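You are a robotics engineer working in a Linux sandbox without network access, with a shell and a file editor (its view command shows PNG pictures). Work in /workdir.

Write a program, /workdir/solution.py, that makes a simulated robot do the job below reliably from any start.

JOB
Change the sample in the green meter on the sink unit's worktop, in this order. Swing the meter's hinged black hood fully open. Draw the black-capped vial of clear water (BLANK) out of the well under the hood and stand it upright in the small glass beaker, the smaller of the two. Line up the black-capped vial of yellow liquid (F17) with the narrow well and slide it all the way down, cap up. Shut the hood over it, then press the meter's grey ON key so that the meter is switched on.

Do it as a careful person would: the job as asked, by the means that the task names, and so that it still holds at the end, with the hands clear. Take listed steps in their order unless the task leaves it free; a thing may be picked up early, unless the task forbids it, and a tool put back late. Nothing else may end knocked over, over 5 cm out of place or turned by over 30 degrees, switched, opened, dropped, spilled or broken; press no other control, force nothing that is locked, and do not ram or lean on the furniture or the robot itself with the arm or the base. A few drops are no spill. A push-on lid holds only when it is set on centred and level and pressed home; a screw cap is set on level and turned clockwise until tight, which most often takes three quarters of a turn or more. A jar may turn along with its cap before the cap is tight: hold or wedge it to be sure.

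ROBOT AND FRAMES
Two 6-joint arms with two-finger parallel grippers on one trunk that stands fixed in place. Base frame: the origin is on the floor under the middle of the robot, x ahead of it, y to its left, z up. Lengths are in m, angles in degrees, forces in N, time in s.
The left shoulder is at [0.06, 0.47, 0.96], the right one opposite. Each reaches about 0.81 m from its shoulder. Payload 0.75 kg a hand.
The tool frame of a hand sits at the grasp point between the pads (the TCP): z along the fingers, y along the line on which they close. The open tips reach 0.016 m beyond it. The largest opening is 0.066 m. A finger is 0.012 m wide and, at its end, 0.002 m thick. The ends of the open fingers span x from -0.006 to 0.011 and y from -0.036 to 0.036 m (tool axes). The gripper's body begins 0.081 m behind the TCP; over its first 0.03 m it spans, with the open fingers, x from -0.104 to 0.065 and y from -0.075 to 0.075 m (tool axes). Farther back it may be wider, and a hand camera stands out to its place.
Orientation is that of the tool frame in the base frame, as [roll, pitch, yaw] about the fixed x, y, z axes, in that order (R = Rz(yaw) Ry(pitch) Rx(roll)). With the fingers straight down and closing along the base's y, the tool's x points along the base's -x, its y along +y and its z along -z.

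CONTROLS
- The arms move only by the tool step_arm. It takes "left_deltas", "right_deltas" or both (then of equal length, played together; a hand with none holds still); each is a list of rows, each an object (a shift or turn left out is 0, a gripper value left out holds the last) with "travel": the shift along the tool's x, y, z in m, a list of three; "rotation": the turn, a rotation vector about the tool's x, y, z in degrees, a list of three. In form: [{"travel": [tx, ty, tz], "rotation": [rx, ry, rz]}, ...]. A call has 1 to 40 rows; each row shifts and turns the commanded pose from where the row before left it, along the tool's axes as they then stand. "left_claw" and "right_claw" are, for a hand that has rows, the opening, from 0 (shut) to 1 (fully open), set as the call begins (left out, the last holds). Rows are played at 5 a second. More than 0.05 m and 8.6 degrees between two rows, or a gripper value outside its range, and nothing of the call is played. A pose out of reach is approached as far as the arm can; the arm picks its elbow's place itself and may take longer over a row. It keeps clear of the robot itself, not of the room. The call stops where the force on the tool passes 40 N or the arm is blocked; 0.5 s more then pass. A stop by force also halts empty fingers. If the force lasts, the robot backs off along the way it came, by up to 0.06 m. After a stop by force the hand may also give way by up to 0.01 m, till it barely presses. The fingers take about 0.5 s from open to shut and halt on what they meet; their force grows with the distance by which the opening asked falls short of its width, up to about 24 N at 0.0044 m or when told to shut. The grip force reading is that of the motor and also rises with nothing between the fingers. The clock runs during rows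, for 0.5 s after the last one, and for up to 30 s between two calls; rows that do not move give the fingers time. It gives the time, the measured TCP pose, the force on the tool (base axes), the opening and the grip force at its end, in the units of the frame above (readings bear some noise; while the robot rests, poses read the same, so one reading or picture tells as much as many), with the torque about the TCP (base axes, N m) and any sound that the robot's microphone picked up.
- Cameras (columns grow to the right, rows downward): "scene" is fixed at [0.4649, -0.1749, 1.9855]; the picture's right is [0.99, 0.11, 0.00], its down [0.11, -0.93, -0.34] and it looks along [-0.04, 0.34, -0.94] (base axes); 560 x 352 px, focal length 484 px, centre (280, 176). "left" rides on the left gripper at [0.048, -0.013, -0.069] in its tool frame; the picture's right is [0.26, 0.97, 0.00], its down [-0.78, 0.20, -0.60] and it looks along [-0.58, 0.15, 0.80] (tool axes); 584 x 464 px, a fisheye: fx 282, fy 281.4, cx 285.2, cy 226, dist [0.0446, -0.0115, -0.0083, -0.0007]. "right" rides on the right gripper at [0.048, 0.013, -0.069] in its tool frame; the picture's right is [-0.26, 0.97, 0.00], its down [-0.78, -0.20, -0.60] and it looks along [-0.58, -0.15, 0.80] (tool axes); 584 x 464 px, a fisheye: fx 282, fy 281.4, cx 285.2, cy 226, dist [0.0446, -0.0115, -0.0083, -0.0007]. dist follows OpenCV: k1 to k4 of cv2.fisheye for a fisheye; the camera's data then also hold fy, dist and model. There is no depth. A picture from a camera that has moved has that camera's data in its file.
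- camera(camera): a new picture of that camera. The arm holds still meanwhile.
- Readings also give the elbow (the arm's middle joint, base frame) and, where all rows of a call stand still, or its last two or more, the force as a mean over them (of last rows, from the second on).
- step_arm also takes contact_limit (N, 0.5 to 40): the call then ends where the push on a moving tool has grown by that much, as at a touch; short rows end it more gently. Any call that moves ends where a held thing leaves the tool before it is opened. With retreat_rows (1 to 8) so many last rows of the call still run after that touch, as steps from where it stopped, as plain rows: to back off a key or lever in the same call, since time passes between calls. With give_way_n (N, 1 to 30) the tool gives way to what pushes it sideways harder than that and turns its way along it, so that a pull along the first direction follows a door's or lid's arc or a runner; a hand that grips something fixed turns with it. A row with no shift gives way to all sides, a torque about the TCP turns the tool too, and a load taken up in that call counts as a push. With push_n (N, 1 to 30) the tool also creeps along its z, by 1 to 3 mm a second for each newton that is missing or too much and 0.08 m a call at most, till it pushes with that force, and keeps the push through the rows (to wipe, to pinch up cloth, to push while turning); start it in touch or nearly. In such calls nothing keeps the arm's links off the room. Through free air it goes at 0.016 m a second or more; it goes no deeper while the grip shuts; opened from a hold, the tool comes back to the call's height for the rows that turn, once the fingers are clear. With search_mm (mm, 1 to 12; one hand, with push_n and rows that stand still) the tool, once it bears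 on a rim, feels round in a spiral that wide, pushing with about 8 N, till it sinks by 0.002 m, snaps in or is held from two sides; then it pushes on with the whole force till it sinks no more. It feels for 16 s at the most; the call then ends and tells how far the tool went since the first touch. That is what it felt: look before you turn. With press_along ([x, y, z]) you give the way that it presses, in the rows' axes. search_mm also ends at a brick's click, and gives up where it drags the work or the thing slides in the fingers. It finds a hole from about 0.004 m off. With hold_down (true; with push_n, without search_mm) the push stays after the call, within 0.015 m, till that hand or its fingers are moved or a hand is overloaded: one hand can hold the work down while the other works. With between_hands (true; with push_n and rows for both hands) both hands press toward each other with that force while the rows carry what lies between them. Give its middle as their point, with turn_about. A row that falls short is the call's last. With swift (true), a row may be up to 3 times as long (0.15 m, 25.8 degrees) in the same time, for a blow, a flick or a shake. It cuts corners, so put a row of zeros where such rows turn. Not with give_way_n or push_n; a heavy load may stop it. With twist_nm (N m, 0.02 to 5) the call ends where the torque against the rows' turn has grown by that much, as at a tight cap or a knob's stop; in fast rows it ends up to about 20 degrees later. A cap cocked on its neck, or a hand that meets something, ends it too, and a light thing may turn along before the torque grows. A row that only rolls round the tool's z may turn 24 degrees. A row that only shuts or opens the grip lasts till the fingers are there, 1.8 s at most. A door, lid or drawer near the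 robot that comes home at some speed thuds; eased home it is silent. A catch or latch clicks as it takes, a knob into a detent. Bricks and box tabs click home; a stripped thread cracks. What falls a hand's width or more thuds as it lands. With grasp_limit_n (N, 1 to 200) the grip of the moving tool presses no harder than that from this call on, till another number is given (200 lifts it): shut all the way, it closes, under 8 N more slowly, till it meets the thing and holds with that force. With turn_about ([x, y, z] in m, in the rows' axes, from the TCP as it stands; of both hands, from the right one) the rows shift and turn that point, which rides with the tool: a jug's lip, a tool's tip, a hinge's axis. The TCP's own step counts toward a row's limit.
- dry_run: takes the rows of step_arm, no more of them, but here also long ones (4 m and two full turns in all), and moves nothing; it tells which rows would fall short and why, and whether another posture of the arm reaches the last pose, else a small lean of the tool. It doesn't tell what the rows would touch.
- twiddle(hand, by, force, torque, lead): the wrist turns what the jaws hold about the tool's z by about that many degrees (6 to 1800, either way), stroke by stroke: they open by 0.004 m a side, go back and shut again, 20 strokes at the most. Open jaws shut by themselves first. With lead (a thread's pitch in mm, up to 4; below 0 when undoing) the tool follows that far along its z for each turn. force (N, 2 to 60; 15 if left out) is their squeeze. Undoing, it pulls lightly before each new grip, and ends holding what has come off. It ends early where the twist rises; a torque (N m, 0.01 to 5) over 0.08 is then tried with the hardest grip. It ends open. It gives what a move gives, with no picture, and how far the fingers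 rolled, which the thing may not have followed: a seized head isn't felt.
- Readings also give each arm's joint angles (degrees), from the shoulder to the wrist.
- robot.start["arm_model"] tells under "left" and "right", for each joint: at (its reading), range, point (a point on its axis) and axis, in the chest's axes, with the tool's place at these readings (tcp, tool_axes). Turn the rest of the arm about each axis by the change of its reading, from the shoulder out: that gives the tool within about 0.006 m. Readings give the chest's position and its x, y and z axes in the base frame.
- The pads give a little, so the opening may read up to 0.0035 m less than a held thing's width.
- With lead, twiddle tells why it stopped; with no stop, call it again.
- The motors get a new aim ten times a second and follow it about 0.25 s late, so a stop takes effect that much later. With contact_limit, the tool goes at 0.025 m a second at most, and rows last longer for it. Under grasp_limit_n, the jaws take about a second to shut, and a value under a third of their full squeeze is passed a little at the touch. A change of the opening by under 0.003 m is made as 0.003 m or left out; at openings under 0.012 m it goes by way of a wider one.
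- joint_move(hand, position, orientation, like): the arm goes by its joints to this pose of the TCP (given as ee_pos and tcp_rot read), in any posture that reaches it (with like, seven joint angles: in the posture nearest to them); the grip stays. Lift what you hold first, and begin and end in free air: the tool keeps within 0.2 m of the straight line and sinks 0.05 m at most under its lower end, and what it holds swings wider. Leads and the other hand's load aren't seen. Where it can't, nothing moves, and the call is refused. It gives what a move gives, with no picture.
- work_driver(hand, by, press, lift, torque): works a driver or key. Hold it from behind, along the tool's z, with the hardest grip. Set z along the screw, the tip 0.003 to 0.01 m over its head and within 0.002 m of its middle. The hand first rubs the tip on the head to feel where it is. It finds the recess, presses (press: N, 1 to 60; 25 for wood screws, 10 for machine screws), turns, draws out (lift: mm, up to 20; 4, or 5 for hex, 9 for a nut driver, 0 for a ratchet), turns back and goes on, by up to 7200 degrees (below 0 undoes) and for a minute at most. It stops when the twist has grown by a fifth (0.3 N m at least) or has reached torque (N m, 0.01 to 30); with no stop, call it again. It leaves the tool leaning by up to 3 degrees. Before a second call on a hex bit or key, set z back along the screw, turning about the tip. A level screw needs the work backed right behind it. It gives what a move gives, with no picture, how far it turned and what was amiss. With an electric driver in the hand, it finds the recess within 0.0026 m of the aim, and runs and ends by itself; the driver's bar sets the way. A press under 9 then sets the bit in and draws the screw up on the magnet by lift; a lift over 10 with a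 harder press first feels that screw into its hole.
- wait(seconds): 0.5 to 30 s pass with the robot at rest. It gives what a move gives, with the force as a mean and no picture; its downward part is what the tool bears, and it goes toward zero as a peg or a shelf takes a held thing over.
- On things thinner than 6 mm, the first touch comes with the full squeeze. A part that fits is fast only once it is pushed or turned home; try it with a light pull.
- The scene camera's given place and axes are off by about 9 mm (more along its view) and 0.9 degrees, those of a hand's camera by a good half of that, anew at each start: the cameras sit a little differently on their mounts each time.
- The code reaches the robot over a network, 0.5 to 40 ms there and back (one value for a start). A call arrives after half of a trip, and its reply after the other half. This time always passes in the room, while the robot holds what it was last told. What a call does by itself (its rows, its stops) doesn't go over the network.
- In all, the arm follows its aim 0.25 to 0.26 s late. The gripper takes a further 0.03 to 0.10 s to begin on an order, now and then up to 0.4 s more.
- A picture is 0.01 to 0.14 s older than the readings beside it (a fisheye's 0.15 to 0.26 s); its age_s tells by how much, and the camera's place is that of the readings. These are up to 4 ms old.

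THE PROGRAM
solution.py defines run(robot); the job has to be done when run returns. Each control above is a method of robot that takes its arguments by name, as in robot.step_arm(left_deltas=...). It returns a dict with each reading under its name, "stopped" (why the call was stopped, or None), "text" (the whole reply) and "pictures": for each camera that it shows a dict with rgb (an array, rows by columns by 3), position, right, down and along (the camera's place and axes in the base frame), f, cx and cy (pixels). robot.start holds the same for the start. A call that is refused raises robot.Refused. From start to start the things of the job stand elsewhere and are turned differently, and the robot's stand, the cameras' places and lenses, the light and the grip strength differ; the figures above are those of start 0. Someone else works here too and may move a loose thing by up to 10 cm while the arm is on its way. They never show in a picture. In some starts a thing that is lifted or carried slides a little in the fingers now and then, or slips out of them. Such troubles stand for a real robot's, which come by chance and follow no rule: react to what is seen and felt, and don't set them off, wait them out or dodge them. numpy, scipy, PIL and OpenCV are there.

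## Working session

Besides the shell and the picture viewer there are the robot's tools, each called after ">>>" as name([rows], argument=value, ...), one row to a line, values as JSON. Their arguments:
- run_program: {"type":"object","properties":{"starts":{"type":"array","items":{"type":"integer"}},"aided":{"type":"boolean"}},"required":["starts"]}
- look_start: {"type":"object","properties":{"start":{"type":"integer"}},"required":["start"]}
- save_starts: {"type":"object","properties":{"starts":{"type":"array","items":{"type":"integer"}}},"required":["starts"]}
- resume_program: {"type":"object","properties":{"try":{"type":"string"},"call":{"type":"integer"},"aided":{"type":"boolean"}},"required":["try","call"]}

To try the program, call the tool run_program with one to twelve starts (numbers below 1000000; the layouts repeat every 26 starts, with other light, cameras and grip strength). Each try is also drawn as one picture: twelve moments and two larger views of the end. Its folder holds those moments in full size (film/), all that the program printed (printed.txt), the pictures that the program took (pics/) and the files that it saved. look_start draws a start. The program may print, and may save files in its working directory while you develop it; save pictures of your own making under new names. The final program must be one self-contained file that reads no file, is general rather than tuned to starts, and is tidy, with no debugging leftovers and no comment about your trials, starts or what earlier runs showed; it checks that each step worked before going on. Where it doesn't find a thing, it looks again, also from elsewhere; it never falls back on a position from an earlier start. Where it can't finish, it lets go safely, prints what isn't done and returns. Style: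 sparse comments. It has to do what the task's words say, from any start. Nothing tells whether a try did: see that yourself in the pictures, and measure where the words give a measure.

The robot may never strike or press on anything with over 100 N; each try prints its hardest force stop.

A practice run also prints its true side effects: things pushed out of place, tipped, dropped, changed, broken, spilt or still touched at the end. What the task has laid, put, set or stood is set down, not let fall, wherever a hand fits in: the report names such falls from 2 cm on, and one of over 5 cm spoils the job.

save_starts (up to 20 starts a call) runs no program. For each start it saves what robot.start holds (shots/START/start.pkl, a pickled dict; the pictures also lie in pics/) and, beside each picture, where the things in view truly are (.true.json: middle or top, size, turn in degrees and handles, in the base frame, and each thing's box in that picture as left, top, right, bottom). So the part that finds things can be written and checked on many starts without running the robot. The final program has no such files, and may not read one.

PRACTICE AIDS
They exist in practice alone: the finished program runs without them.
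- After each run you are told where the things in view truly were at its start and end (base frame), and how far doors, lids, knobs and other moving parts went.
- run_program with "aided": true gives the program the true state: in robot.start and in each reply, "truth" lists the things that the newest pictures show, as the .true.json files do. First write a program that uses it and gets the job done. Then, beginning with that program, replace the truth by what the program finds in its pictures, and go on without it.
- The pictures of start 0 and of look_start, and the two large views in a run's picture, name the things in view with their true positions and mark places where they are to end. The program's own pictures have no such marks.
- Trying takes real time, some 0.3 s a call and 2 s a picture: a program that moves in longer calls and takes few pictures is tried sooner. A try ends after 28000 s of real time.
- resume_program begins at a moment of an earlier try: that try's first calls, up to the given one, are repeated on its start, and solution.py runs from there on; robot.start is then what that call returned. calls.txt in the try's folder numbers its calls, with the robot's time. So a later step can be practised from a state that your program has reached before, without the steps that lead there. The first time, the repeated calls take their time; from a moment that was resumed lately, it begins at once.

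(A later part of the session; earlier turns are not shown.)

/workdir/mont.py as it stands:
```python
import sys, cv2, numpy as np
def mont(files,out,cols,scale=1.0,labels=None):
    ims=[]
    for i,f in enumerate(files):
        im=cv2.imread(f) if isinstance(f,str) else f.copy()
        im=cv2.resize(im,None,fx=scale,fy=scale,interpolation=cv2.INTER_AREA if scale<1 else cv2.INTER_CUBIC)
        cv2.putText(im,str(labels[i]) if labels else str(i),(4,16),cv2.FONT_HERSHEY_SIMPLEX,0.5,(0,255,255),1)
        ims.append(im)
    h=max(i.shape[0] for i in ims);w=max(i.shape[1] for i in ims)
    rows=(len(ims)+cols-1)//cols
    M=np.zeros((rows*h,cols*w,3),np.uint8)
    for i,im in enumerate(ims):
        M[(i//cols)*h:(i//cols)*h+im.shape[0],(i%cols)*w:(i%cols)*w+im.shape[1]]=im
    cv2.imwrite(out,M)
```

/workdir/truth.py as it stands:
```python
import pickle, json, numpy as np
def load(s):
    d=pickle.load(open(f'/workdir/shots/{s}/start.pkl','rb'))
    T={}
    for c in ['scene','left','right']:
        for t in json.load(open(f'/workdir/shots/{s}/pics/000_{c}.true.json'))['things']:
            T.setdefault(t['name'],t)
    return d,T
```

View /workdir/v/a.png

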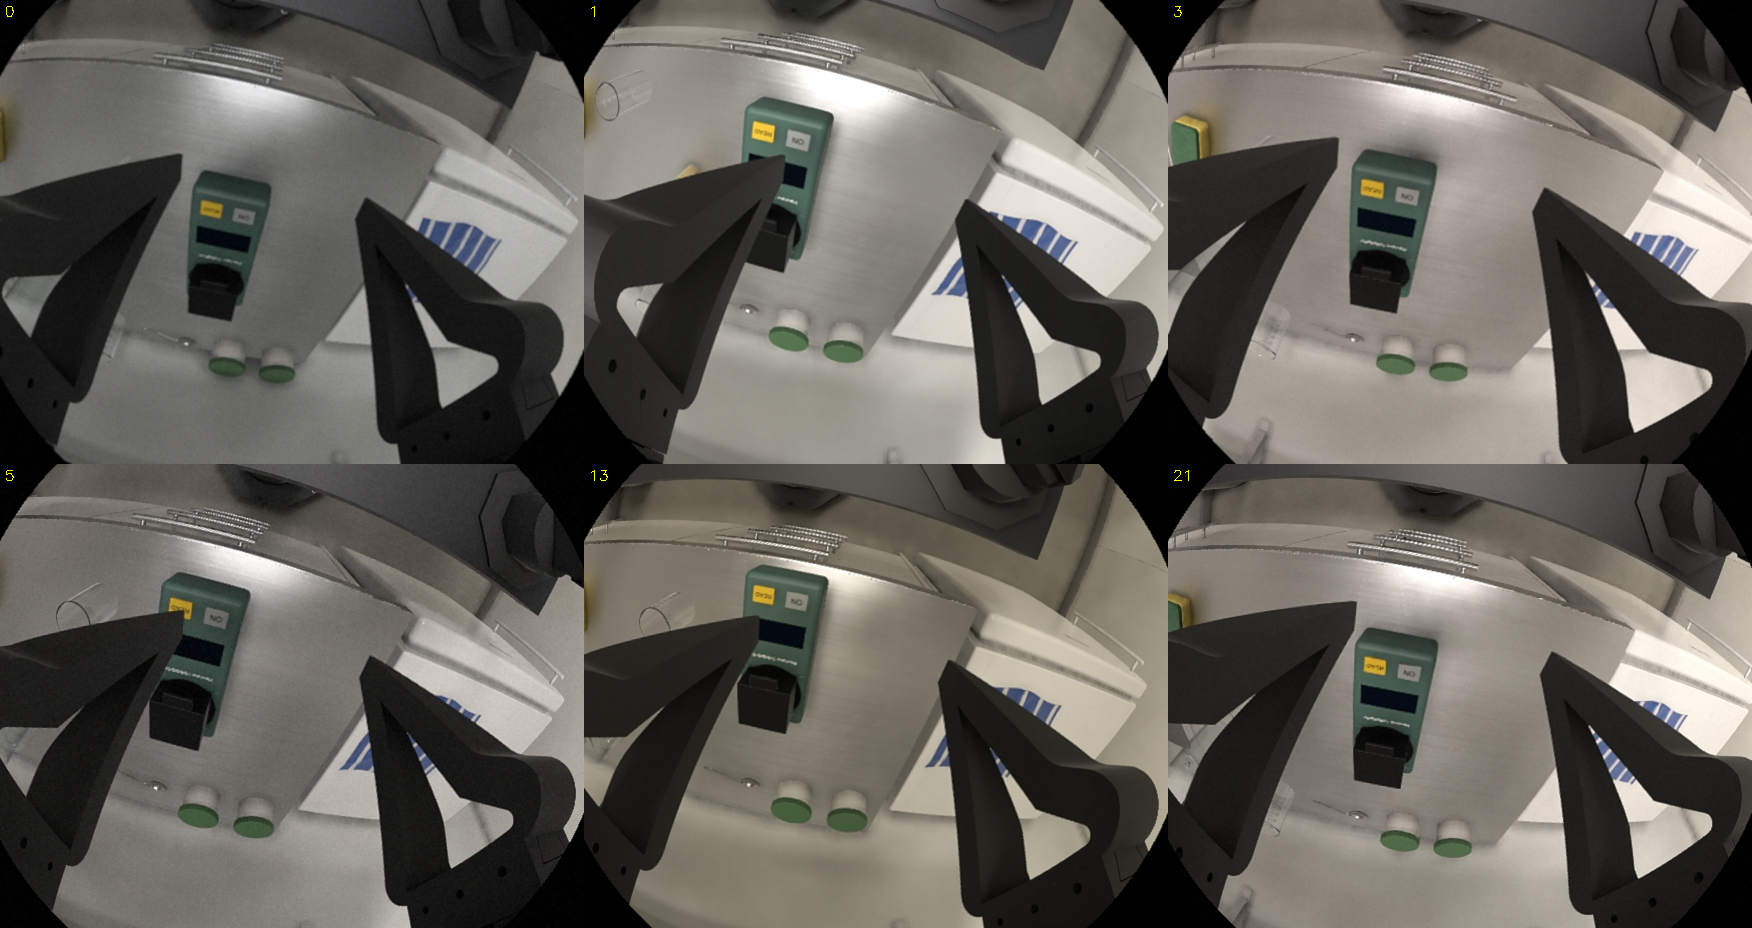

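```bash
cd /workdir && cat > summ.py <<'E'
from truth import *
np.set_printoptions(suppress=True)
for s in range(11,40):
    d,T=load(s)
    m=T.get('turbidity meter',{'centre':None,'yaw':None})
    g=lambda n:T[n]['centre'][:2] if n in T else None
    print(s,'M',m['centre'],m['yaw'],'pw',g('meter power key'),'bk',g('small beaker'),'vial',g('vial cap') or g('sample vial'),'L',np.round(d['left_ee_pos'],2),'R',np.round(d['right_ee_pos'],2),[ (k[:8],v.get('centre')[:2]) for k,v in T.items() if k not in ('meter hood','small beaker','sample vial','meter well','meter power key','meter read key','turbidity meter','vial cap')])
E
python3 summ.py; cat shots/11/pics/000_scene.true.json; python3 -c "
from truth import *
for s in range(0,12):
    d,T=load(s)
    p=d['pictures']['left']; print(p['f'],p['fy'],p['cx'],p['cy'],p['dist'],p['rgb'].shape, d['pictures']['scene']['f'],d['pictures']['scene']['rgb'].shape)
    from scipy.spatial.transform import Rotation as Ro
    R=Ro.from_euler('xyz',d['left_tcp_rot'],degrees=True).as_matrix()
    print('   ',np.round(R.T@(p['position']-d['left_ee_pos']),4),np.round(R.T@p['along'],3),np.round(R.T@p['right'],3), d['left_tcp_rot'], d['right_tcp_rot'])
"
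```

```text
11 M None None pw [0.385, 0.129] bk [0.422, -0.158] vial [0.5, -0.041] L [0.24 0.67 1.16] R [ 0.3  -0.47  1.16] [('sponge', [0.4, -0.3]), ('dish clo', [0.534, 0.603])]
12 M [0.467, -0.121, 0.936] 0.0 pw [0.385, -0.101] bk [0.413, -0.273] vial [0.5, -0.271] L [0.3  0.47 1.17] R [ 0.29 -0.3   1.17] [('sponge', [0.4, -0.5]), ('dish clo', [0.534, 0.403])]
13 M [0.396, 0.25, 0.936] 0.0 pw [0.314, 0.27] bk [0.374, 0.08] vial [0.429, 0.1] L [0.25 0.33 1.2 ] R [ 0.3  -0.47  1.16] [('sponge', [0.4, -0.2])]
14 M [0.404, 0.2, 0.936] 0.0 pw [0.322, 0.22] bk [0.355, -0.019] vial [0.437, 0.05] L [0.31 0.29 1.17] R [ 0.3  -0.47  1.16] [('sponge', [0.4, -0.25])]
15 M [0.467, 0.251, 0.936] 0.0 pw [0.385, 0.271] bk [0.516, -0.092] vial [0.5, 0.101] L [0.31 0.28 1.17] R [ 0.3  -0.47  1.16] [('top sink', [0.525, 0.278]), ('sponge', [0.4, -0.1])]
16 M [0.467, 0.158, 0.936] 0.0 pw [0.385, 0.178] bk [0.577, -0.046] vial [0.5, 0.008] L [0.29 0.2  1.17] R [ 0.3  -0.47  1.16] [('sponge', [0.4, -0.2]), ('top sink', [0.525, 0.178])]
17 M [0.499, 0.2, 0.936] 0.0 pw [0.417, 0.22] bk [0.39, -0.019] vial [0.532, 0.05] L [0.29 0.21 1.17] R [ 0.3  -0.47  1.16] [('sponge', [0.4, -0.25])]
18 M [0.517, 0.295, 0.936] 0.0 pw [0.435, 0.315] bk [0.419, 0.023] vial [0.55, 0.145] L [0.31 0.33 1.17] R [ 0.3  -0.47  1.16] [('sponge', [0.45, -0.2])]
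19 M [0.39, 0.2, 0.936] 0.0 pw [0.308, 0.22] bk [0.352, -0.035] vial [0.423, 0.05] L [0.28 0.22 1.17] R [ 0.3  -0.47  1.16] [('sponge', [0.4, -0.25])]
20 M [0.467, 0.209, 0.936] 0.0 pw [0.385, 0.229] bk [0.37, -0.058] vial [0.5, 0.059] L [0.28 0.22 1.17] R [ 0.3  -0.47  1.16] [('sponge', [0.4, -0.15])]
21 M [0.467, 0.095, 0.936] 0.0 pw [0.385, 0.115] bk [0.522, -0.168] vial [0.5, -0.055] L [0.25 0.14 1.17] R [ 0.27 -0.11  1.17] [('sponge', [0.4, -0.3])]
22 M [0.467, 0.159, 0.936] 0.0 pw [0.385, 0.179] bk [0.344, -0.054] vial [0.5, 0.009] L [0.27 0.22 1.17] R [ 0.3  -0.47  1.16] [('sponge', [0.4, -0.2])]
23 M [0.386, 0.15, 0.936] 0.0 pw [0.304, 0.17] bk [0.32, -0.168] vial [0.419, 0.0] L [0.28 0.22 1.17] R [ 0.3  -0.47  1.16] [('sponge', [0.4, -0.3]), ('waste ju', [0.579, -0.2])]
24 M [0.467, 0.208, 0.936] 0.0 pw [0.385, 0.228] bk [0.392, 0.066] vial [0.5, 0.058] L [0.31 0.28 1.17] R [ 0.3  -0.47  1.16] [('sponge', [0.4, -0.2]), ('top sink', [0.525, 0.178])]
25 M [0.432, 0.3, 0.936] 0.0 pw [0.35, 0.32] bk [0.415, -0.002] vial [0.465, 0.15] L [0.33 0.39 1.17] R [ 0.3  -0.47  1.16] [('sponge', [0.4, -0.15])]
26 M [0.504, 0.2, 0.936] 0.0 pw [0.422, 0.22] bk [0.429, 0.056] vial [0.537, 0.05] L [0.29 0.21 1.17] R [ 0.3  -0.47  1.16] [('sponge', [0.4, -0.25])]
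27 M [0.43, 0.3, 0.936] 0.0 pw [0.348, 0.32] bk [0.338, 0.051] vial [0.463, 0.15] L [0.29 0.37 1.17] R [ 0.3  -0.47  1.16] [('sponge', [0.4, -0.15])]
28 M [0.467, 0.095, 0.936] 0.0 pw [0.385, 0.115] bk [0.381, -0.056] vial [0.5, -0.055] L [0.3  0.19 1.17] R [ 0.28 -0.09  1.17] [('sponge', [0.4, -0.3])]
29 M [0.467, 0.088, 0.936] 0.0 pw [0.385, 0.108] bk [0.392, -0.089] vial [0.5, -0.062] L [0.26 0.13 1.17] R [ 0.27 -0.11  1.17] [('sponge', [0.4, -0.25])]
30 M [0.436, 0.2, 0.936] 0.0 pw [0.354, 0.22] bk [0.352, -0.007] vial [0.469, 0.05] L [0.29 0.3  1.17] R [ 0.3  -0.47  1.16] [('sponge', [0.4, -0.25])]
31 M [0.425, 0.05, 0.936] 0.0 pw [0.343, 0.07] bk [0.384, -0.101] vial [0.458, -0.1] L [0.26 0.13 1.17] R [ 0.26 -0.12  1.17] [('sponge', [0.4, -0.4]), ('waste ju', [0.619, -0.299])]
32 M [0.517, 0.105, 0.936] 0.0 pw [0.435, 0.125] bk [0.423, -0.158] vial [0.55, -0.045] L [0.24 0.67 1.16] R [ 0.28 -0.09  1.17] [('sponge', [0.45, -0.25])]
33 M [0.467, 0.057, 0.936] 0.0 pw [0.385, 0.077] bk [0.344, -0.114] vial [0.5, -0.093] L [0.26 0.14 1.17] R [ 0.28 -0.09  1.17] [('sponge', [0.4, -0.3])]
34 M [0.467, 0.186, 0.936] 0.0 pw [0.385, 0.206] bk [0.345, -0.055] vial [0.5, 0.036] L [0.31 0.28 1.17] R [ 0.3  -0.47  1.16] [('sponge', [0.4, -0.15]), ('top sink', [0.525, 0.228])]
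35 M [0.467, 0.192, 0.936] 0.0 pw [0.385, 0.212] bk [0.571, 0.049] vial [0.5, 0.042] L [0.29 0.2  1.17] R [ 0.3  -0.47  1.16] [('sponge', [0.4, -0.3])]
36 M [0.517, 0.217, 0.936] 0.0 pw [0.435, 0.237] bk [0.388, -0.004] vial [0.55, 0.067] L [0.31 0.28 1.17] R [ 0.3  -0.47  1.16] [('sponge', [0.45, -0.15])]
37 M [0.467, 0.109, 0.936] 0.0 pw [0.385, 0.129] bk [0.422, -0.158] vial [0.5, -0.041] L [0.26 0.13 1.17] R [ 0.3  -0.47  1.16] [('sponge', [0.4, -0.3])]
38 M [0.467, -0.121, 0.936] 0.0 pw [0.385, -0.101] bk [0.413, -0.273] vial [0.5, -0.271] L [0.3  0.47 1.17] R [ 0.31 -0.28  1.17] [('sponge', [0.4, -0.5]), ('dish clo', [0.534, 0.403]), ('waste ju', [0.66, -0.471])]
39 M [0.396, 0.25, 0.936] 0.0 pw [0.314, 0.27] bk [0.374, 0.08] vial [0.429, 0.1] L [0.28 0.31 1.17] R [ 0.3  -0.47  1.16] [('sponge', [0.4, -0.2])]
{"time_s": 0.0, "things": [{"name": "meter hood", "centre": [0.518, 0.109, 0.99], "handles": [[0.477, 0.109, 1.002]], "moves": "turns", "axis": [0.0, 1.0, 0.0], "pivot": [0.564, 0.109, 0.968], "now": -0.0, "shut_open": [0.0, 100.0], "box": [205, 233, 238, 277]}, {"name": "small beaker", "centre": [0.422, -0.158, 0.946], "size": [0.056, 0.053, 0.071], "yaw": 26.0, "tilt": 0, "foot_top_z": [0.91, 0.981], "box": [94, 211, 126, 235]}, {"name": "sample vial", "centre": [0.5, -0.041, 0.945], "size": [0.025, 0.025, 0.07], "yaw": 90.0, "tilt": 0, "foot_top_z": [0.91, 0.98], "box": [160, 247, 168, 257]}, {"name": "meter power key", "centre": [0.385, 0.129, 0.963], "handles": [[0.385, 0.129, 0.965]], "moves": "slides", "axis": [0.0, 0.0, -1.0], "now": -0.0, "shut_open": [0.0, 0.002], "box": [222, 193, 233, 202]}, {"name": "sponge", "centre": [0.4, -0.3, 0.926], "corners": [[0.351, -0.322, 0.913], [0.439, -0.337, 0.913], [0.449, -0.278, 0.927], [0.361, -0.263, 0.939]], "top_z":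 0.942, "box": [36, 198, 73, 240]}, {"name": "dish cloth", "centre": [0.534, 0.603, 0.851], "corners": [[0.419, 0.718, 0.851], [0.422, 0.481, 0.852], [0.665, 0.479, 0.851], [0.662, 0.717, 0.853]], "top_z": 0.854, "own_corners": [[0.665, 0.479, 0.851], [0.662, 0.717, 0.853], [0.419, 0.718, 0.851], [0.422, 0.481, 0.852]], "lies_open": 1.0, "box": [368, 197, 471, 303]}]}282.0 281.4 285.2 226.0 [ 0.0446 -0.0115 -0.0083 -0.0007] (464, 584, 3) 483.6 (352, 560, 3)
    [ 0.0468 -0.0127 -0.0695] [-0.577  0.152  0.802] [ 0.255  0.967 -0.   ] [179.6, -0.3, 180.0] [-180.0, -0.5, -179.9]
282.0 281.4 285.2 226.0 [ 0.0446 -0.0115 -0.0083 -0.0007] (464, 584, 3) 459.2 (352, 560, 3)
    [ 0.0469 -0.013  -0.0694] [-0.577  0.152  0.802] [0.257 0.966 0.001] [179.8, -0.4, 179.9] [-179.9, -0.2, -179.9]
282.0 281.4 285.2 226.0 [ 0.0446 -0.0115 -0.0083 -0.0007] (464, 584, 3) 479.5 (352, 560, 3)
    [ 0.0479 -0.0116 -0.0695] [-0.576  0.153  0.803] [ 0.254  0.967 -0.001] [179.5, -0.5, 180.0] [-179.9, -0.4, -179.8]
282.0 281.4 285.2 226.0 [ 0.0446 -0.0115 -0.0083 -0.0007] (464, 584, 3) 420.8 (352, 560, 3)
    [ 0.0483 -0.0135 -0.0695] [-0.576  0.153  0.803] [0.257 0.966 0.001] [179.3, -0.4, 179.9] [180.0, -0.5, -179.8]
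282.0 281.4 285.2 226.0 [ 0.0446 -0.0115 -0.0083 -0.0007] (464, 584, 3) 483.6 (352, 560, 3)
    [ 0.0488 -0.0132 -0.0694] [-0.578  0.153  0.802] [0.256 0.967 0.   ] [179.6, -0.4, 179.9] [-179.9, -0.4, -179.8]
282.0 281.4 285.2 226.0 [ 0.0446 -0.0115 -0.0083 -0.0007] (464, 584, 3) 457.4 (352, 560, 3)
    [ 0.0474 -0.0138 -0.0691] [-0.576  0.152  0.804] [0.256 0.967 0.001] [179.4, -0.3, -180.0] [-179.5, -0.3, -179.9]
282.0 281.4 285.2 226.0 [ 0.0446 -0.0115 -0.0083 -0.0007] (464, 584, 3) 407.6 (352, 560, 3)
    [ 0.0474 -0.0116 -0.0693] [-0.576  0.153  0.803] [ 0.256  0.967 -0.   ] [179.5, -0.2, -179.9] [-180.0, -0.4, 179.9]
282.0 281.4 285.2 226.0 [ 0.0446 -0.0115 -0.0083 -0.0007] (464, 584, 3) 457.6 (352, 560, 3)
    [ 0.0468 -0.0128 -0.0696] [-0.577  0.153  0.802] [ 0.254  0.967 -0.002] [-178.9, -1.3, -179.9] [-179.4, -0.3, -179.9]
282.0 281.4 285.2 226.0 [ 0.0446 -0.0115 -0.0083 -0.0007] (464, 584, 3) 483.6 (352, 560, 3)
    [ 0.047  -0.0123 -0.069 ] [-0.576  0.153  0.803] [ 0.257  0.966 -0.   ] [179.6, -0.3, 179.9] [-179.9, -0.3, 179.8]
282.0 281.4 285.2 226.0 [ 0.0446 -0.0115 -0.0083 -0.0007] (464, 584, 3) 381.2 (352, 560, 3)
    [ 0.0481 -0.0133 -0.0693] [-0.577  0.151  0.803] [0.254 0.967 0.001] [179.6, -0.5, 180.0] [-179.9, -0.4, -180.0]
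282.0 281.4 285.2 226.0 [ 0.0446 -0.0115 -0.0083 -0.0007] (464, 584, 3) 441.3 (352, 560, 3)
    [ 0.0463 -0.0129 -0.0692] [-0.577  0.155  0.802] [ 0.257  0.966 -0.002] [179.6, -0.3, 179.9] [-179.9, -0.3, -179.9]
282.0 281.4 285.2 226.0 [ 0.0446 -0.0115 -0.0083 -0.0007] (464, 584, 3) 483.6 (352, 560, 3)
    [ 0.0471 -0.0135 -0.0693] [-0.576  0.152  0.803] [0.255 0.967 0.   ] [-178.8, -1.1, 180.0] [179.9, -0.3, 179.9]
```

```bash
cd /workdir && cat > solution.py <<'E'
import numpy as np, pickle, time, os
from scipy.spatial.transform import Rotation as Ro
np.set_printoptions(precision=4, suppress=True)

def tool_R(az, tilt):
    a, t = np.radians(az), np.radians(tilt)
    r = np.array([np.cos(a), np.sin(a), 0.0])
    z = np.sin(t) * r + np.array([0, 0, -np.cos(t)])
    y = np.array([-np.sin(a), np.cos(a), 0.0])
    return np.column_stack([np.cross(y, z), y, z])

def run(robot):
    print(os.getcwd(), [k for k in dir(robot) if not k.startswith('_')])
    st = {'r': robot.start}
    log = []
    T = {t['name']: t for t in robot.start['truth']} if isinstance(robot.start['truth'], list) else robot.start['truth']
    print(T)
    def pose():
        r = st['r']
        return np.array(r['left_ee_pos']), Ro.from_euler('xyz', r['left_tcp_rot'], degrees=True).as_matrix()
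    def move(p1, R1, **kw):
        p0, R0 = pose()
        rv = Ro.from_matrix(R0.T @ R1).as_rotvec()
        n = int(max(1, np.ceil(np.linalg.norm(p1 - p0) / 0.025), np.ceil(np.degrees(np.linalg.norm(rv)) / 6)))
        rows = []
        for i in range(n):
            Ri = R0 @ Ro.from_rotvec(rv * i / n).as_matrix()
            rows.append({'travel': (Ri.T @ (p1 - p0) / n).tolist(), 'rotation': np.degrees(rv / n).tolist()})
        t0 = time.time()
        st['r'] = robot.step_arm(left_deltas=rows, **kw)
        p, R = pose()
        print('move', p1, 'err', p - p1, np.degrees(Ro.from_matrix(R @ R1.T).as_rotvec()), st['r']['stopped'], st['r']['left_contact_force'], list(st['r'].get('pictures', {})), round(time.time() - t0, 2))
    def shot(cam='left'):
        r = robot.camera(camera=cam)
        log.append((r, st['r']))
        return r
    move(np.array([0.35, 0.2, 1.12]), tool_R(0, 0))
    print(st['r']['text'])
    for i in range(3):
        st['r'] = robot.step_arm(left_deltas=[{'travel': [0, 0, 0]}])
        print('zero', pose()[0], st['r']['left_tcp_rot'])
    r = shot()
    print(r['text'], list(r))
    for p, az, tl in [((0.40, 0.2, 1.06), 0, 0), ((0.46, 0.2, 1.04), 0, 0), ((0.46, 0.2, 1.04), 0, 25), ((0.46, 0.26, 1.04), -40, 25), ((0.53, 0.30, 1.04), -80, 20), ((0.50, 0.13, 1.06), -40, 30),((0.48, 0.10, 1.06), -40, 30)]:
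        move(np.array(p), tool_R(az, tl))
        move(np.array(p), tool_R(az, tl))
        shot()
    shot('scene')
    for c in (0.5, 0.0):
        st['r'] = robot.step_arm(left_deltas=[{'travel': [0, 0, 0]}] * 3, left_claw=c)
        print(st['r']['text'])
        shot()
    pickle.dump(log, open('log.pkl', 'wb'))
E
```

```text
(no output)
```

>>> run_program(starts=[0], aided=true)

```text
start 0: the program ran to its end; ended at 23 s after 31 calls; force stops 0; side effects: none; picture: runs/004_start0/film.png
truly, at the start (base frame, m): meter hood middle [0.555, 0.2, 0.99], turned to -0.0 degrees (shut 0.0, open 100.0); small beaker middle [0.429, 0.056, 0.946], turned -159.0 degrees; sample vial middle [0.537, 0.05, 0.945], turned 90.0 degrees; meter well top [0.557, 0.2, 0.922], turned 0.0 degrees; meter power key middle [0.422, 0.22, 0.963], slid to -0.0 (shut 0.0, open 0.002); meter read key middle [0.422, 0.18, 0.963], slid to -0.0 (shut 0.0, open 0.002); turbidity meter middle [0.504, 0.2, 0.936], turned 0.0 degrees; sponge middle [0.4, -0.25, 0.926]; vial cap middle [0.537, 0.05, 0.977], turned 90.0 degrees
truly, at the end (base frame, m): meter hood middle [0.555, 0.2, 0.99], turned to -0.0 degrees (shut 0.0, open 100.0); small beaker middle [0.429, 0.056, 0.946], turned -159.0 degrees; sample vial middle [0.537, 0.05, 0.945], turned 90.0 degrees; meter well top [0.557, 0.2, 0.922], turned 0.0 degrees; vial cap middle [0.537, 0.05, 0.977], turned 90.0 degrees; meter read key middle [0.422, 0.18, 0.963], slid to -0.0 (shut 0.0, open 0.002); turbidity meter middle [0.504, 0.2, 0.936], turned 0.0 degrees; top sink unit drawer middle [0.525, 0.128, 0.787], slid to 0.0 (shut 0.0, open 0.475); sponge middle [0.4, -0.25, 0.926]; waste jug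 middle [0.697, -0.15, 0.982], turned 100.0 degrees; large beaker middle [0.837, -0.052, 0.965], turned 90.0 degrees; teaspoon middle [0.857, 0.1, 0.917], turned 90.0 degrees; jar lid middle [0.857, 0.25, 0.966], turned 90.0 degrees; second sink unit drawer middle [0.525, 0.128, 0.641], slid to 0.0 (shut 0.0, open 0.475); sugar jar middle [0.857, 0.25, 0.94], turned 90.0 degrees
truly, parts that move: meter hood turns from 0 (shut) to 100 (open) degrees: -0 at the start, -0 to -0 on the way, -0 at the end; meter power key slides from 0 (shut) to 2 (open) mm: -0 at the start, -0 to -0 on the way, -0 at the end; meter read key slides from 0 (shut) to 2 (open) mm: -0 at the start, -0 to -0 on the way, -0 at the end; top sink unit drawer slides from 0 (shut) to 475 (open) mm: 0 at the start, 0 to 0 on the way, 0 at the end; second sink unit drawer slides from 0 (shut) to 475 (open) mm: 0 at the start, 0 to 0 on the way, 0 at the end
002  0.0017] [-0.9881 -0.4768 -0.1153] None [11.7, -5.3, 0.2] [] 3.4
move [0.46 0.26 1.04] err [-0.0022  0.0023  0.0007] [ 0.0742 -0.1932 -0.1153] None [-3.3, 1.3, -6.6] [] 1.89
move [0.53 0.3  1.04] err [-0.0031 -0.001   0.0103] [-0.3941 -0.6415  0.3077] None [-18.1, 3.2, -7.2] [] 2.75
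move [0.53 0.3  1.04] err [-0.0002 -0.0004  0.0009] [-0.0161  0.0926 -0.3342] None [-15.9, 2.7, -5.1] [] 1.18
move [0.5  0.13 1.06] err [ 0.0019  0.0027 -0.0075] [ 0.5768  0.8215 -0.1492] None [-9.2, 6.5, -5.8] [] 3.1
move [0.5  0.13 1.06] err [ 0.0012 -0.0004 -0.0052] [0.4535 0.273  0.4992] None [-5.2, 4.3, -4.6] [] 1.82
move [0.48 0.1  1.06] err [0.0009 0.0006 0.0029] [-0.2544 -0.5702 -0.0991] None [-8.8, 8.7, -7.9] [] 1.56
move [0.48 0.1  1.06] err [-0.0003 -0.0008  0.0033] [-0.1238 -0.5494 -0.0489] None [-5.9, 5.1, -5.4] [] 1.18
t: 21.3
left_ee_pos: [0.4787, 0.0994, 1.0658]
left_tcp_rot: [179.9, 30.3, 139.9]
left_contact_force: [-9.5, 8.7, -7.0]
left_mean force: [-9.63, 8.93, -6.56]
left_ft_torque: [-0.12, -0.28, -0.03]
left_opening: 0.0329
left_grip_force: 0.1
left_joint angles: [41.9, 20.1, 0.0, 66.6, -1.1, 63.0, 2.0]
left_elbow: [0.1781, 0.3642, 1.221]
right_ee_pos: [0.2999, -0.4703, 1.1578]
right_tcp_rot: [-180.0, -0.6, -179.9]
right_contact_force: [0.2, 0.0, -0.6]
right_mean force: [-0.22, 0.02, -0.25]
right_ft_torque: [-0.01, -0.08, -0.03]
right_opening: 0.0659
right_grip_force: 0.0
right_joint angles: [0.0, -19.2, 0.0, 90.8, 0.0, 109.1, -0.2]
right_elbow: [0.0179, -0.4701, 1.2631]
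left joints allow a turn about the tool's z of: [170.0, -170.0]
chest position: [-0.0002, 0.0, 0.9601]
chest axes: [[1.0, 0.0, 0.0], [0.0, 1.0, 0.0], [0.0, 0.0, 1.0]]
t: 22.7
left_ee_pos: [0.4788, 0.0994, 1.0658]
left_tcp_rot: [179.9, 30.3, 139.9]
left_contact_force: [-3.6, 3.4, -1.1]
left_mean force: [-4.89, 4.97, -2.05]
left_ft_torque: [0.01, 0.14, 0.0]
left_opening: 0.0
left_grip_force: 18.8
left_joint angles: [41.9, 20.1, 0.0, 66.6, -1.2, 63.0, 2.0]
left_elbow: [0.1781, 0.3642, 1.221]
right_ee_pos: [0.2999, -0.4703, 1.1578]
right_tcp_rot: [-180.0, -0.6, -179.9]
right_contact_force: [-0.7, 1.0, 0.0]
right_mean force: [-0.28, -0.03, -0.39]
right_ft_torque: [-0.03, -0.04, -0.02]
right_opening: 0.0659
right_grip_force: 0.0
right_joint angles: [0.0, -19.2, 0.0, 90.8, 0.0, 109.1, -0.2]
right_elbow: [0.0179, -0.4701, 1.2631]
left joints allow a turn about the tool's z of: [170.0, -170.0]
chest position: [-0.0002, 0.0, 0.9601]
chest axes: [[1.0, 0.0, 0.0], [0.0, 1.0, 0.0], [0.0, 0.0, 1.0]]
```

```bash
cd /workdir && ls runs/004_start0 runs/004_start0/pics; head -c 9000 runs/004_start0/printed.txt | cut -c1-600; cat runs/004_start0/calls.txt | head -8 | cut -c1-300; python3 -c "
from mont import *
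import glob
f=sorted(glob.glob('runs/004_start0/pics/*left.png'))
print(f)
mont(f[1:10],'v/a.png',3,1.0)
"
```

```text
runs/004_start0:
calls.txt
film
film.png
log.pkl
pics
printed.txt
solution.py

runs/004_start0/pics:
000_left.json
000_left.png
000_right.json
000_right.png
000_scene.json
000_scene.png
005_left.json
005_left.png
009_left.json
009_left.png
012_left.json
012_left.png
015_left.json
015_left.png
019_left.json
019_left.png
022_left.json
022_left.png
026_left.json
026_left.png
029_left.json
029_left.png
030_scene.json
030_scene.png
032_left.json
032_left.png
034_left.json
034_left.png
/workdir/runs/004_start0 ['Refused', 'start']
{'meter hood': {'name': 'meter hood', 'centre': [0.555, 0.2, 0.99], 'handles': [[0.514, 0.2, 1.002]], 'moves': 'turns', 'axis': [0.0, 1.0, 0.0], 'pivot': [0.601, 0.2, 0.968], 'now': -0.0, 'shut_open': [0.0, 100.0]}, 'small beaker': {'name': 'small beaker', 'centre': [0.429, 0.056, 0.946], 'size': [0.056, 0.053, 0.071], 'yaw': -159.0, 'tilt': 0, 'foot_top_z': [0.91, 0.981]}, 'sample vial': {'name': 'sample vial', 'centre': [0.537, 0.05, 0.945], 'size': [0.025, 0.025, 0.07], 'yaw': 90.0, 'tilt': 0, 'foot_top_z': [0.91, 0.98]}, 'meter well': {'name': 'meter well', 'top': [0.557, 0.2, 0.922], 'siz
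move [0.35 0.2  1.12] err [-0.0026  0.0019  0.0008] [ 0.1005  0.2998 -0.2003] None [-11.9, 9.0, -7.8] [] 2.58
t: 1.4
left_ee_pos: [0.3474, 0.2019, 1.1208]
left_tcp_rot: [179.9, -0.3, 179.8]
left_contact_force: [-11.9, 9.0, -7.8]
left_ft_torque: [0.21, 0.34, 0.04]
left_opening: 0.0659
left_grip_force: 0.1
left_joint angles: [42.9, 8.4, 0.0, 67.6, 0.2, 104.3, 42.8]
left_elbow: [0.135, 0.3999, 1.248]
right_ee_pos: [0.3002, -0.4702, 1.1578]
right_tcp_rot: [-180.0, -0.5, -179.9]
right_contact_force: [-0.7, 0.0, -1.3]
right_ft_torque: [-0.03, -0.3, 0.0]
right_opening: 0.0659
right_grip_force: 0.1
right_joint angles: [0.0, -19.2, 0.0, 90.8, 0.0, 109.0, -0.1]
right_elbow: [0.0171, -0.4699, 1.263]
left joints allow a turn about the tool's z of: [210.0, -130.0]
chest position: [-0.0002, 0.0, 0.9601]
chest axes: [[1.0, 0.0, 0.0], [0.0, 1.0, 0.0], [0.0, 0.0, 1.0]]
zero [0.3481 0.2021 1.1204] [179.9, -0.3, 179.8]
zero [0.3483 0.202  1.1205] [-180.0, -0.2, 179.8]
zero [0.3484 0.202  1.1206] [-180.0, -0.2, 179.8]
taken ['stopped', 'text', 'taken', 'truth', 'pictures']
move [0.4  0.2  1.06] err [ 0.0016 -0.0027  0.004 ] [-0.3002 -0.1997 -0.1005] None [-1.3, 0.2, 3.9] [] 2.05
move [0.4  0.2  1.06] err [ 0.0022 -0.001  -0.0046] [-0.1002  0.0998  0.2001] None [6.1, -5.6, 6.8] [] 1.16
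move [0.46 0.2  1.04] err [-0.0033  0.0016  0.0013] [-0.1    -0.0002  0.2   ] None [-17.5, 10.6, -8.7] [] 2.05
move [0.46 0.2  1.04] err [0.0002 0.     0.    ] [ 0.3005  0.2995 -0.2008] None [-18.4, 12.7, -10.5] [] 1.57
move [0.46 0.2  1.04] err [ 0.0038 -0.0011 -0.0128] [0.9151 1.3976 0.1115] None [14.5, -12.2, 3.5] [] 2.65
move [0.46 0.2  1.04] err [ 0.0009 -0.0001 -0.0016] [ 0.2715 -0.2002  0.0273] None [12.3, -9.4, 1.8] [] 1.4
move [0.46 0.26 1.04] err [-0.0008  0.0002  0.0017] [-0.9881 -0.4768 -0.1153] None [11.7, -5.3, 0.2] [] 3.4
move [0.46 0.26 1.04] err [-0.0022  0.0023  0.0007] [ 0.0742 -0.1932 -0.1153] None [-3.3, 1.3, -6.6] [] 1.89
move [0.53 0.3  1.04] err [-0.0031 -0.001   0.0103] [-0.3941 -0.6415  0.3077] None [-18.1, 3.2, -7.2] [] 2.75
move [0.53 0.3  1.04] err [-0.0002 -0.0004  0.0009] [-0.0161  0.0926 -0.3342] None [-15.9, 2.7, -5.1] [] 1.18
move [0.5  0.13 1.06] err [ 0.0019  0.0027 -0.0075] [ 0.5768  0.8215 -0.1492] None [-9.2, 6.5, -5.8] [] 3.1
move [0.5  0.13 1.06] err [ 0.0012 -0.0004 -0.0052] [0.4535 0.273  0.4992] None [-5.2, 4.3, -4.6] [] 1.82
move [0.48 0.1  1.06] err [0.0009 0.0006 0.0029] [-0.2544 -0.5702 -0.0991] None [-8.8, 8.7, -7.9] [] 1.56
move [0.48 0.1  1.06] err [-0.0003 -0.0008  0.0033] [-0.1238 -0.5494 -0.0489] None [-5.9, 5.1, -5.4] [] 1.18
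t: 21.3
left_ee_pos: [0.4787, 0.0994, 1.0658]
left_tcp_rot: [179.9, 30.3, 139.9]
left_contact_force: [-9.5, 8.7, -7.0]
left_mean force: [-9.63, 8.93, -6.56]
left_ft_torque: [-0.12, -0.28, -0.03]
left_opening: 0.0329
left_grip_force: 0.1
left_joint angles: [41.9, 20.1, 0.0, 66.6, -1.1, 63.0, 2.0]
left_elbow: [0.1781, 0.3642, 1.221]
right_ee_pos: [0.2999, -0.4703, 1.1578]
right_tcp_rot: [-180.0, -0.6, -179.9]
right_contact_force: [0.2, 0.0, -0.6]
right_mean force: [-0.22, 0.02, -0.25]
right_ft_torque: [-0.01, -0.08, -0.03]
right_opening: 0.0659
right_grip_force: 0.0
right_joint angles: [0.0, -19.2, 0.0, 90.8, 0.0, 109.1, -0.2]
right_elbow: [0.0179, -0.4701, 1.2631]
left joints allow a turn about the tool's z of: [170.0, -170.0]
chest position: [-0.0002, 0.0, 0.9601]
chest axes: [[1.0, 0.0, 0.0], [0.0, 1.0, 0.0], [0.0, 0.0, 1.0]]
t: 22.7
left_ee_pos: [0.4788, 0.0994, 1.0658]
left_tcp_rot: [179.9, 30.3, 139.9]
left_contact_force: [-3.6, 3.4, -1.1]
left_mean force: [-4.89, 4.97, -2.05]
left_ft_torque: [0.01, 0.14, 0.0]
left_opening: 0.0
left_grip_force: 18.8
left_joint angles: [41.9, 20.1, 0.0, 66.6, -1.2, 63.0, 2.0]
left_elbow: [0.1781, 0.3642, 1.221]
right_ee_pos: [0.2999, -0.4703, 1.1578]
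right_tcp_rot: [-180.0, -0.6, -179.9]
right_contact_force: [-0.7, 1.0, 0.0]
right_mean force: [-0.28, -0.03, -0.39]
right_ft_torque: [-0.03, -0.04, -0.02]
right_opening: 0.0659
right_grip_force: 0.0
right_joint angles: [0.0, -19.2, 0.0, 90.8, 0.0, 109.1, -0.2]
right_elbow: [0.0179, -0.4701, 1.2631]
left joints allow a turn about the tool's z of: [170.0, -170.0]
chest position: [-0.0002, 0.0, 0.9601]
chest axes: [[1.0, 0.0, 0.0], [0.0, 1.0, 0.0], [0.0, 0.0, 1.0]]
1 1.4 s step_arm
2 2.1 s step_arm
3 2.8 s step_arm
4 3.5 s step_arm
5 3.6 s camera
6 5.0 s step_arm
7 5.7 s step_arm
8 5.7 s camera
['runs/004_start0/pics/000_left.png', 'runs/004_start0/pics/005_left.png', 'runs/004_start0/pics/009_left.png', 'runs/004_start0/pics/012_left.png', 'runs/004_start0/pics/015_left.png', 'runs/004_start0/pics/019_left.png', 'runs/004_start0/pics/022_left.png', 'runs/004_start0/pics/026_left.png', 'runs/004_start0/pics/029_left.png', 'runs/004_start0/pics/032_left.png', 'runs/004_start0/pics/034_left.png']
```

View /workdir/runs/004_start0/film.png

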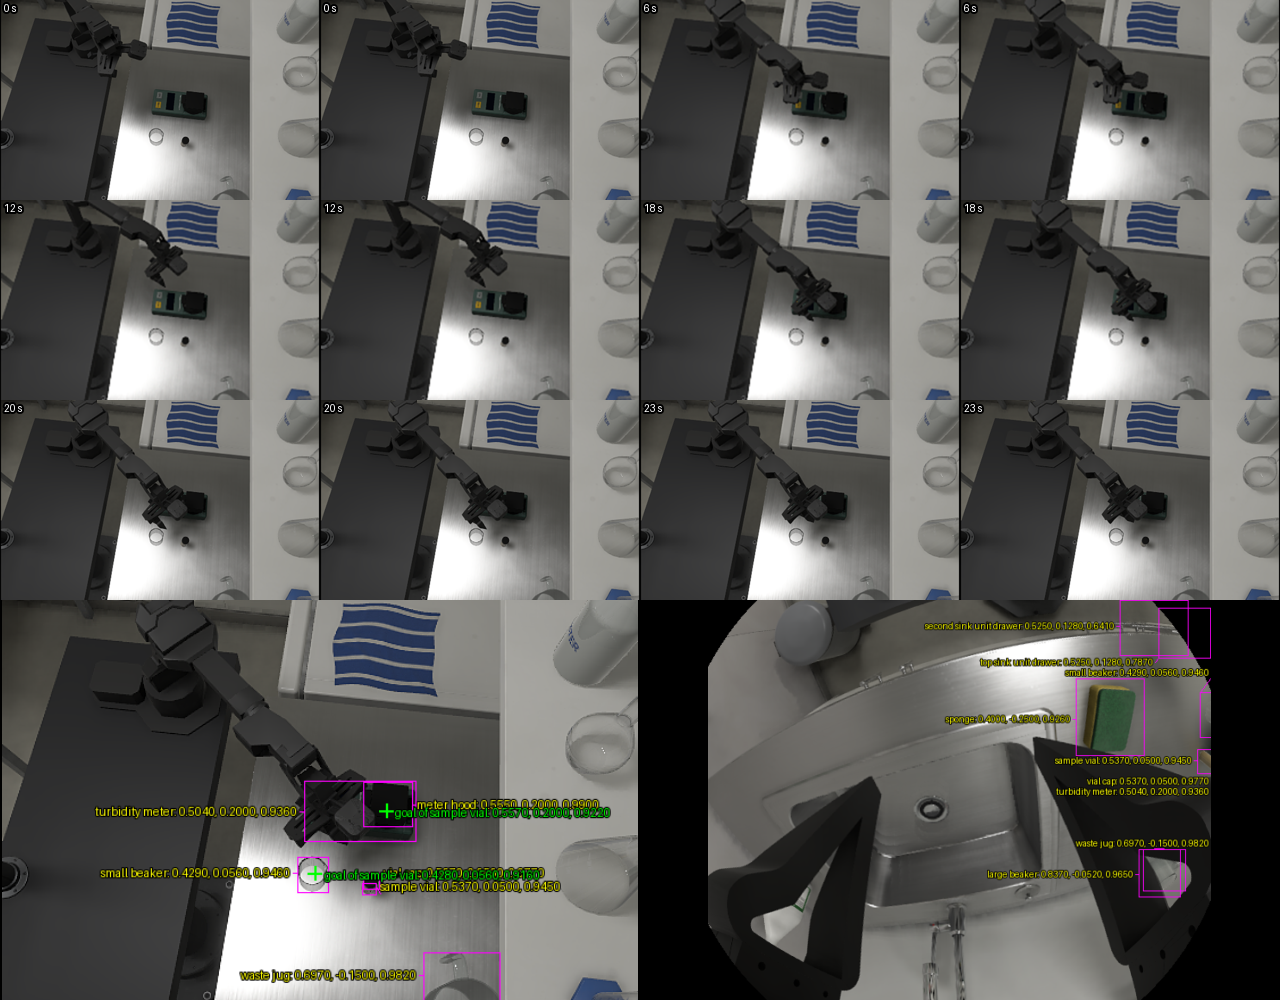

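View /workdir/v/a.png

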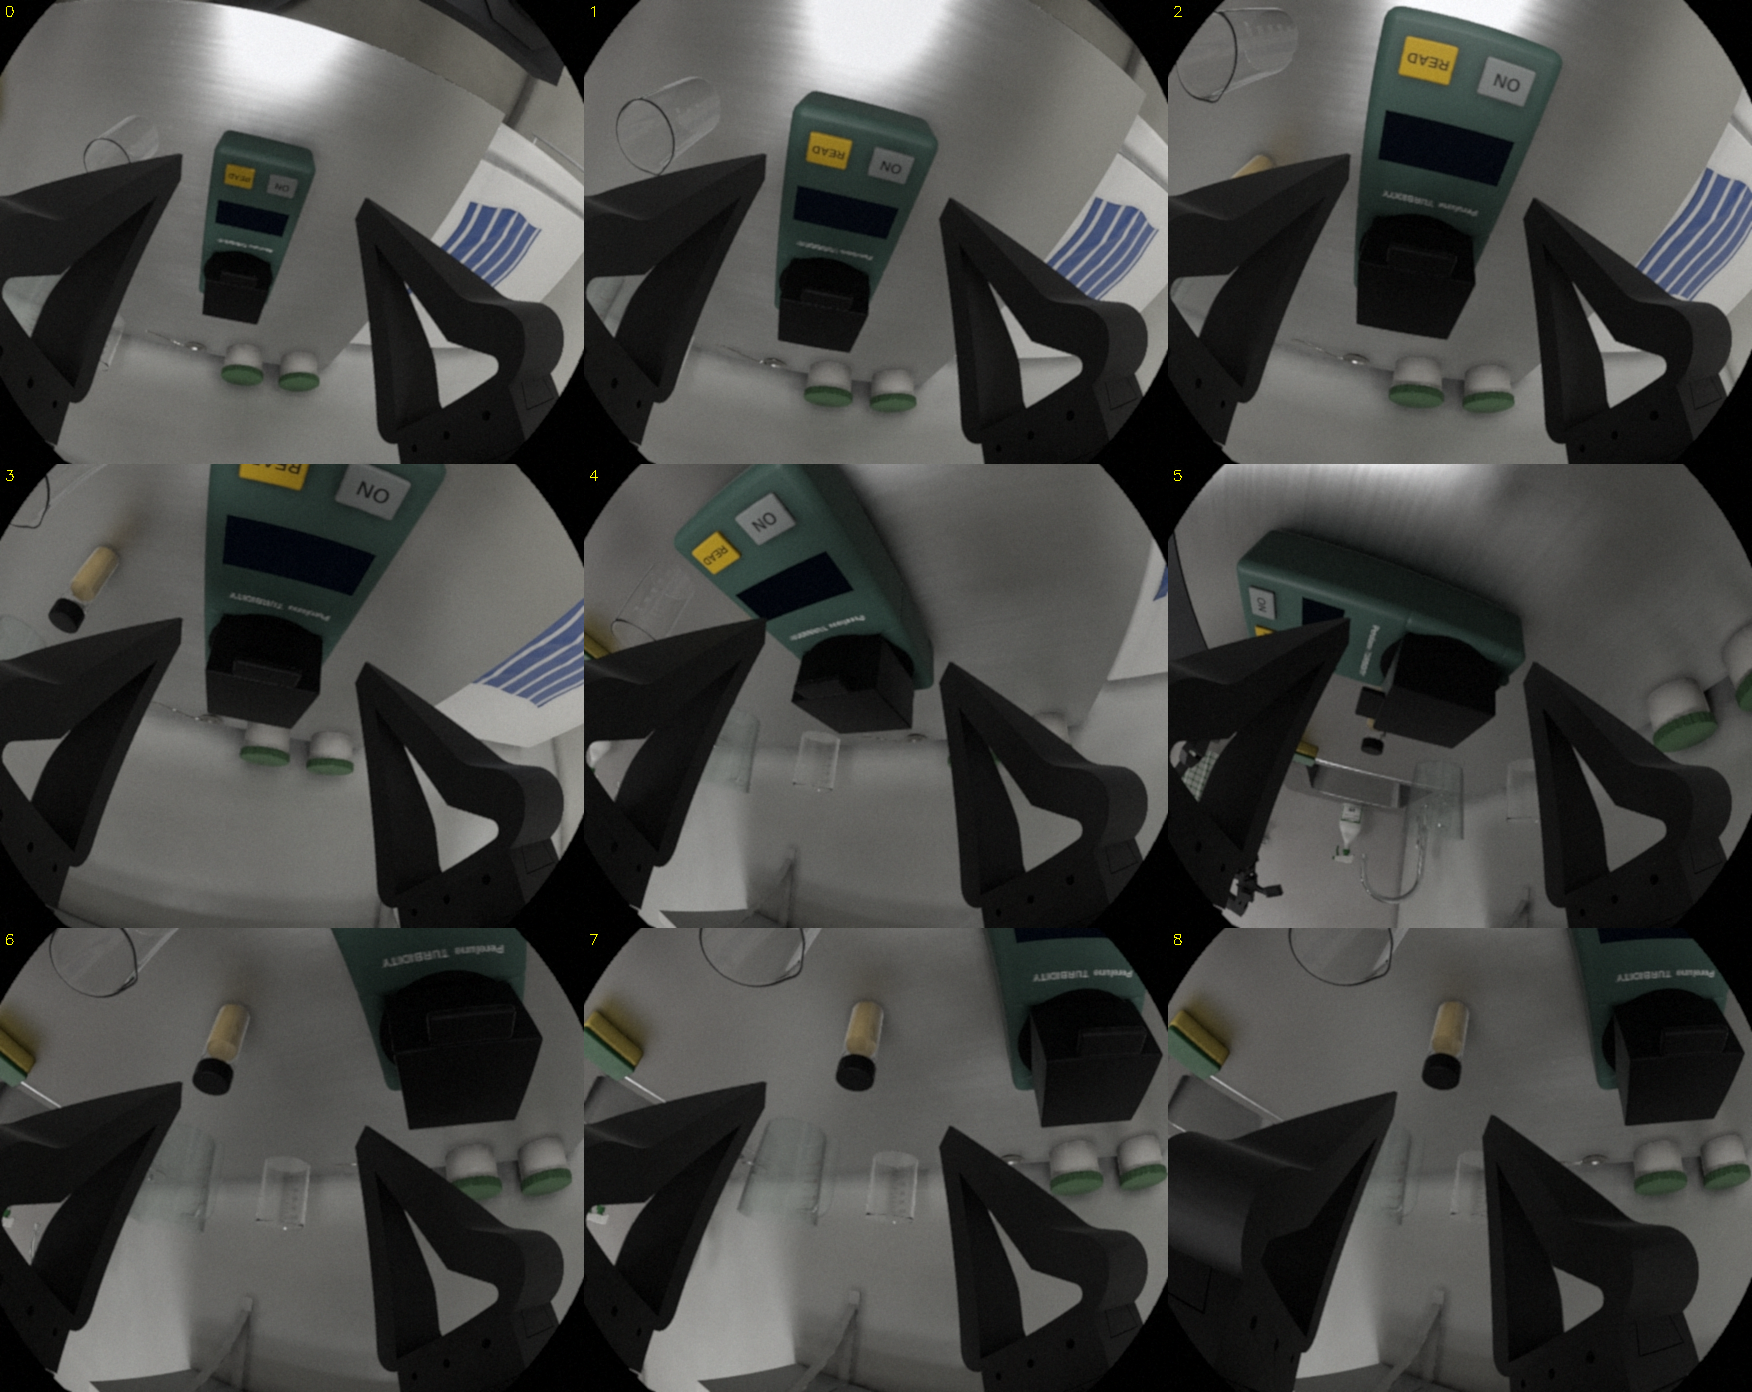

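```bash
cd /workdir && cat >> mont.py <<'E'
def crop(f,x0,y0,x1,y1,s=3,g=0.5):
    im=cv2.imread(f) if isinstance(f,str) else f
    c=im[y0:y1,x0:x1].astype(np.float32)/255
    c=cv2.resize(c,None,fx=s,fy=s,interpolation=cv2.INTER_CUBIC).clip(0,1)**g
    return (c*255).astype(np.uint8)
E
python3 -c "
from mont import *
d='runs/004_start0/pics/'
def b(f,*a):
    im=cv2.imread(d+f).astype(np.float32)
    im=cv2.GaussianBlur(im,(0,0),0.7)
    return crop((im*3).clip(0,255).astype(np.uint8),*a,s=4,g=0.7)
mont([b('019_left.png',180,120,380,300),b('022_left.png',170,130,370,310),b('026_left.png',360,20,560,210),b('015_left.png',170,100,370,280)],'v/a.png',2)
im=cv2.imread(d+'034_left.png'); im2=cv2.imread(d+'032_left.png'); im3=cv2.imread(d+'029_left.png')
mont([crop(im,0,0,584,464,1,0.6),crop(im2,0,0,584,464,1,0.6),crop(im3,0,0,584,464,1,0.6)],'v/b.png',3)
"
```

```text
(no output)
```

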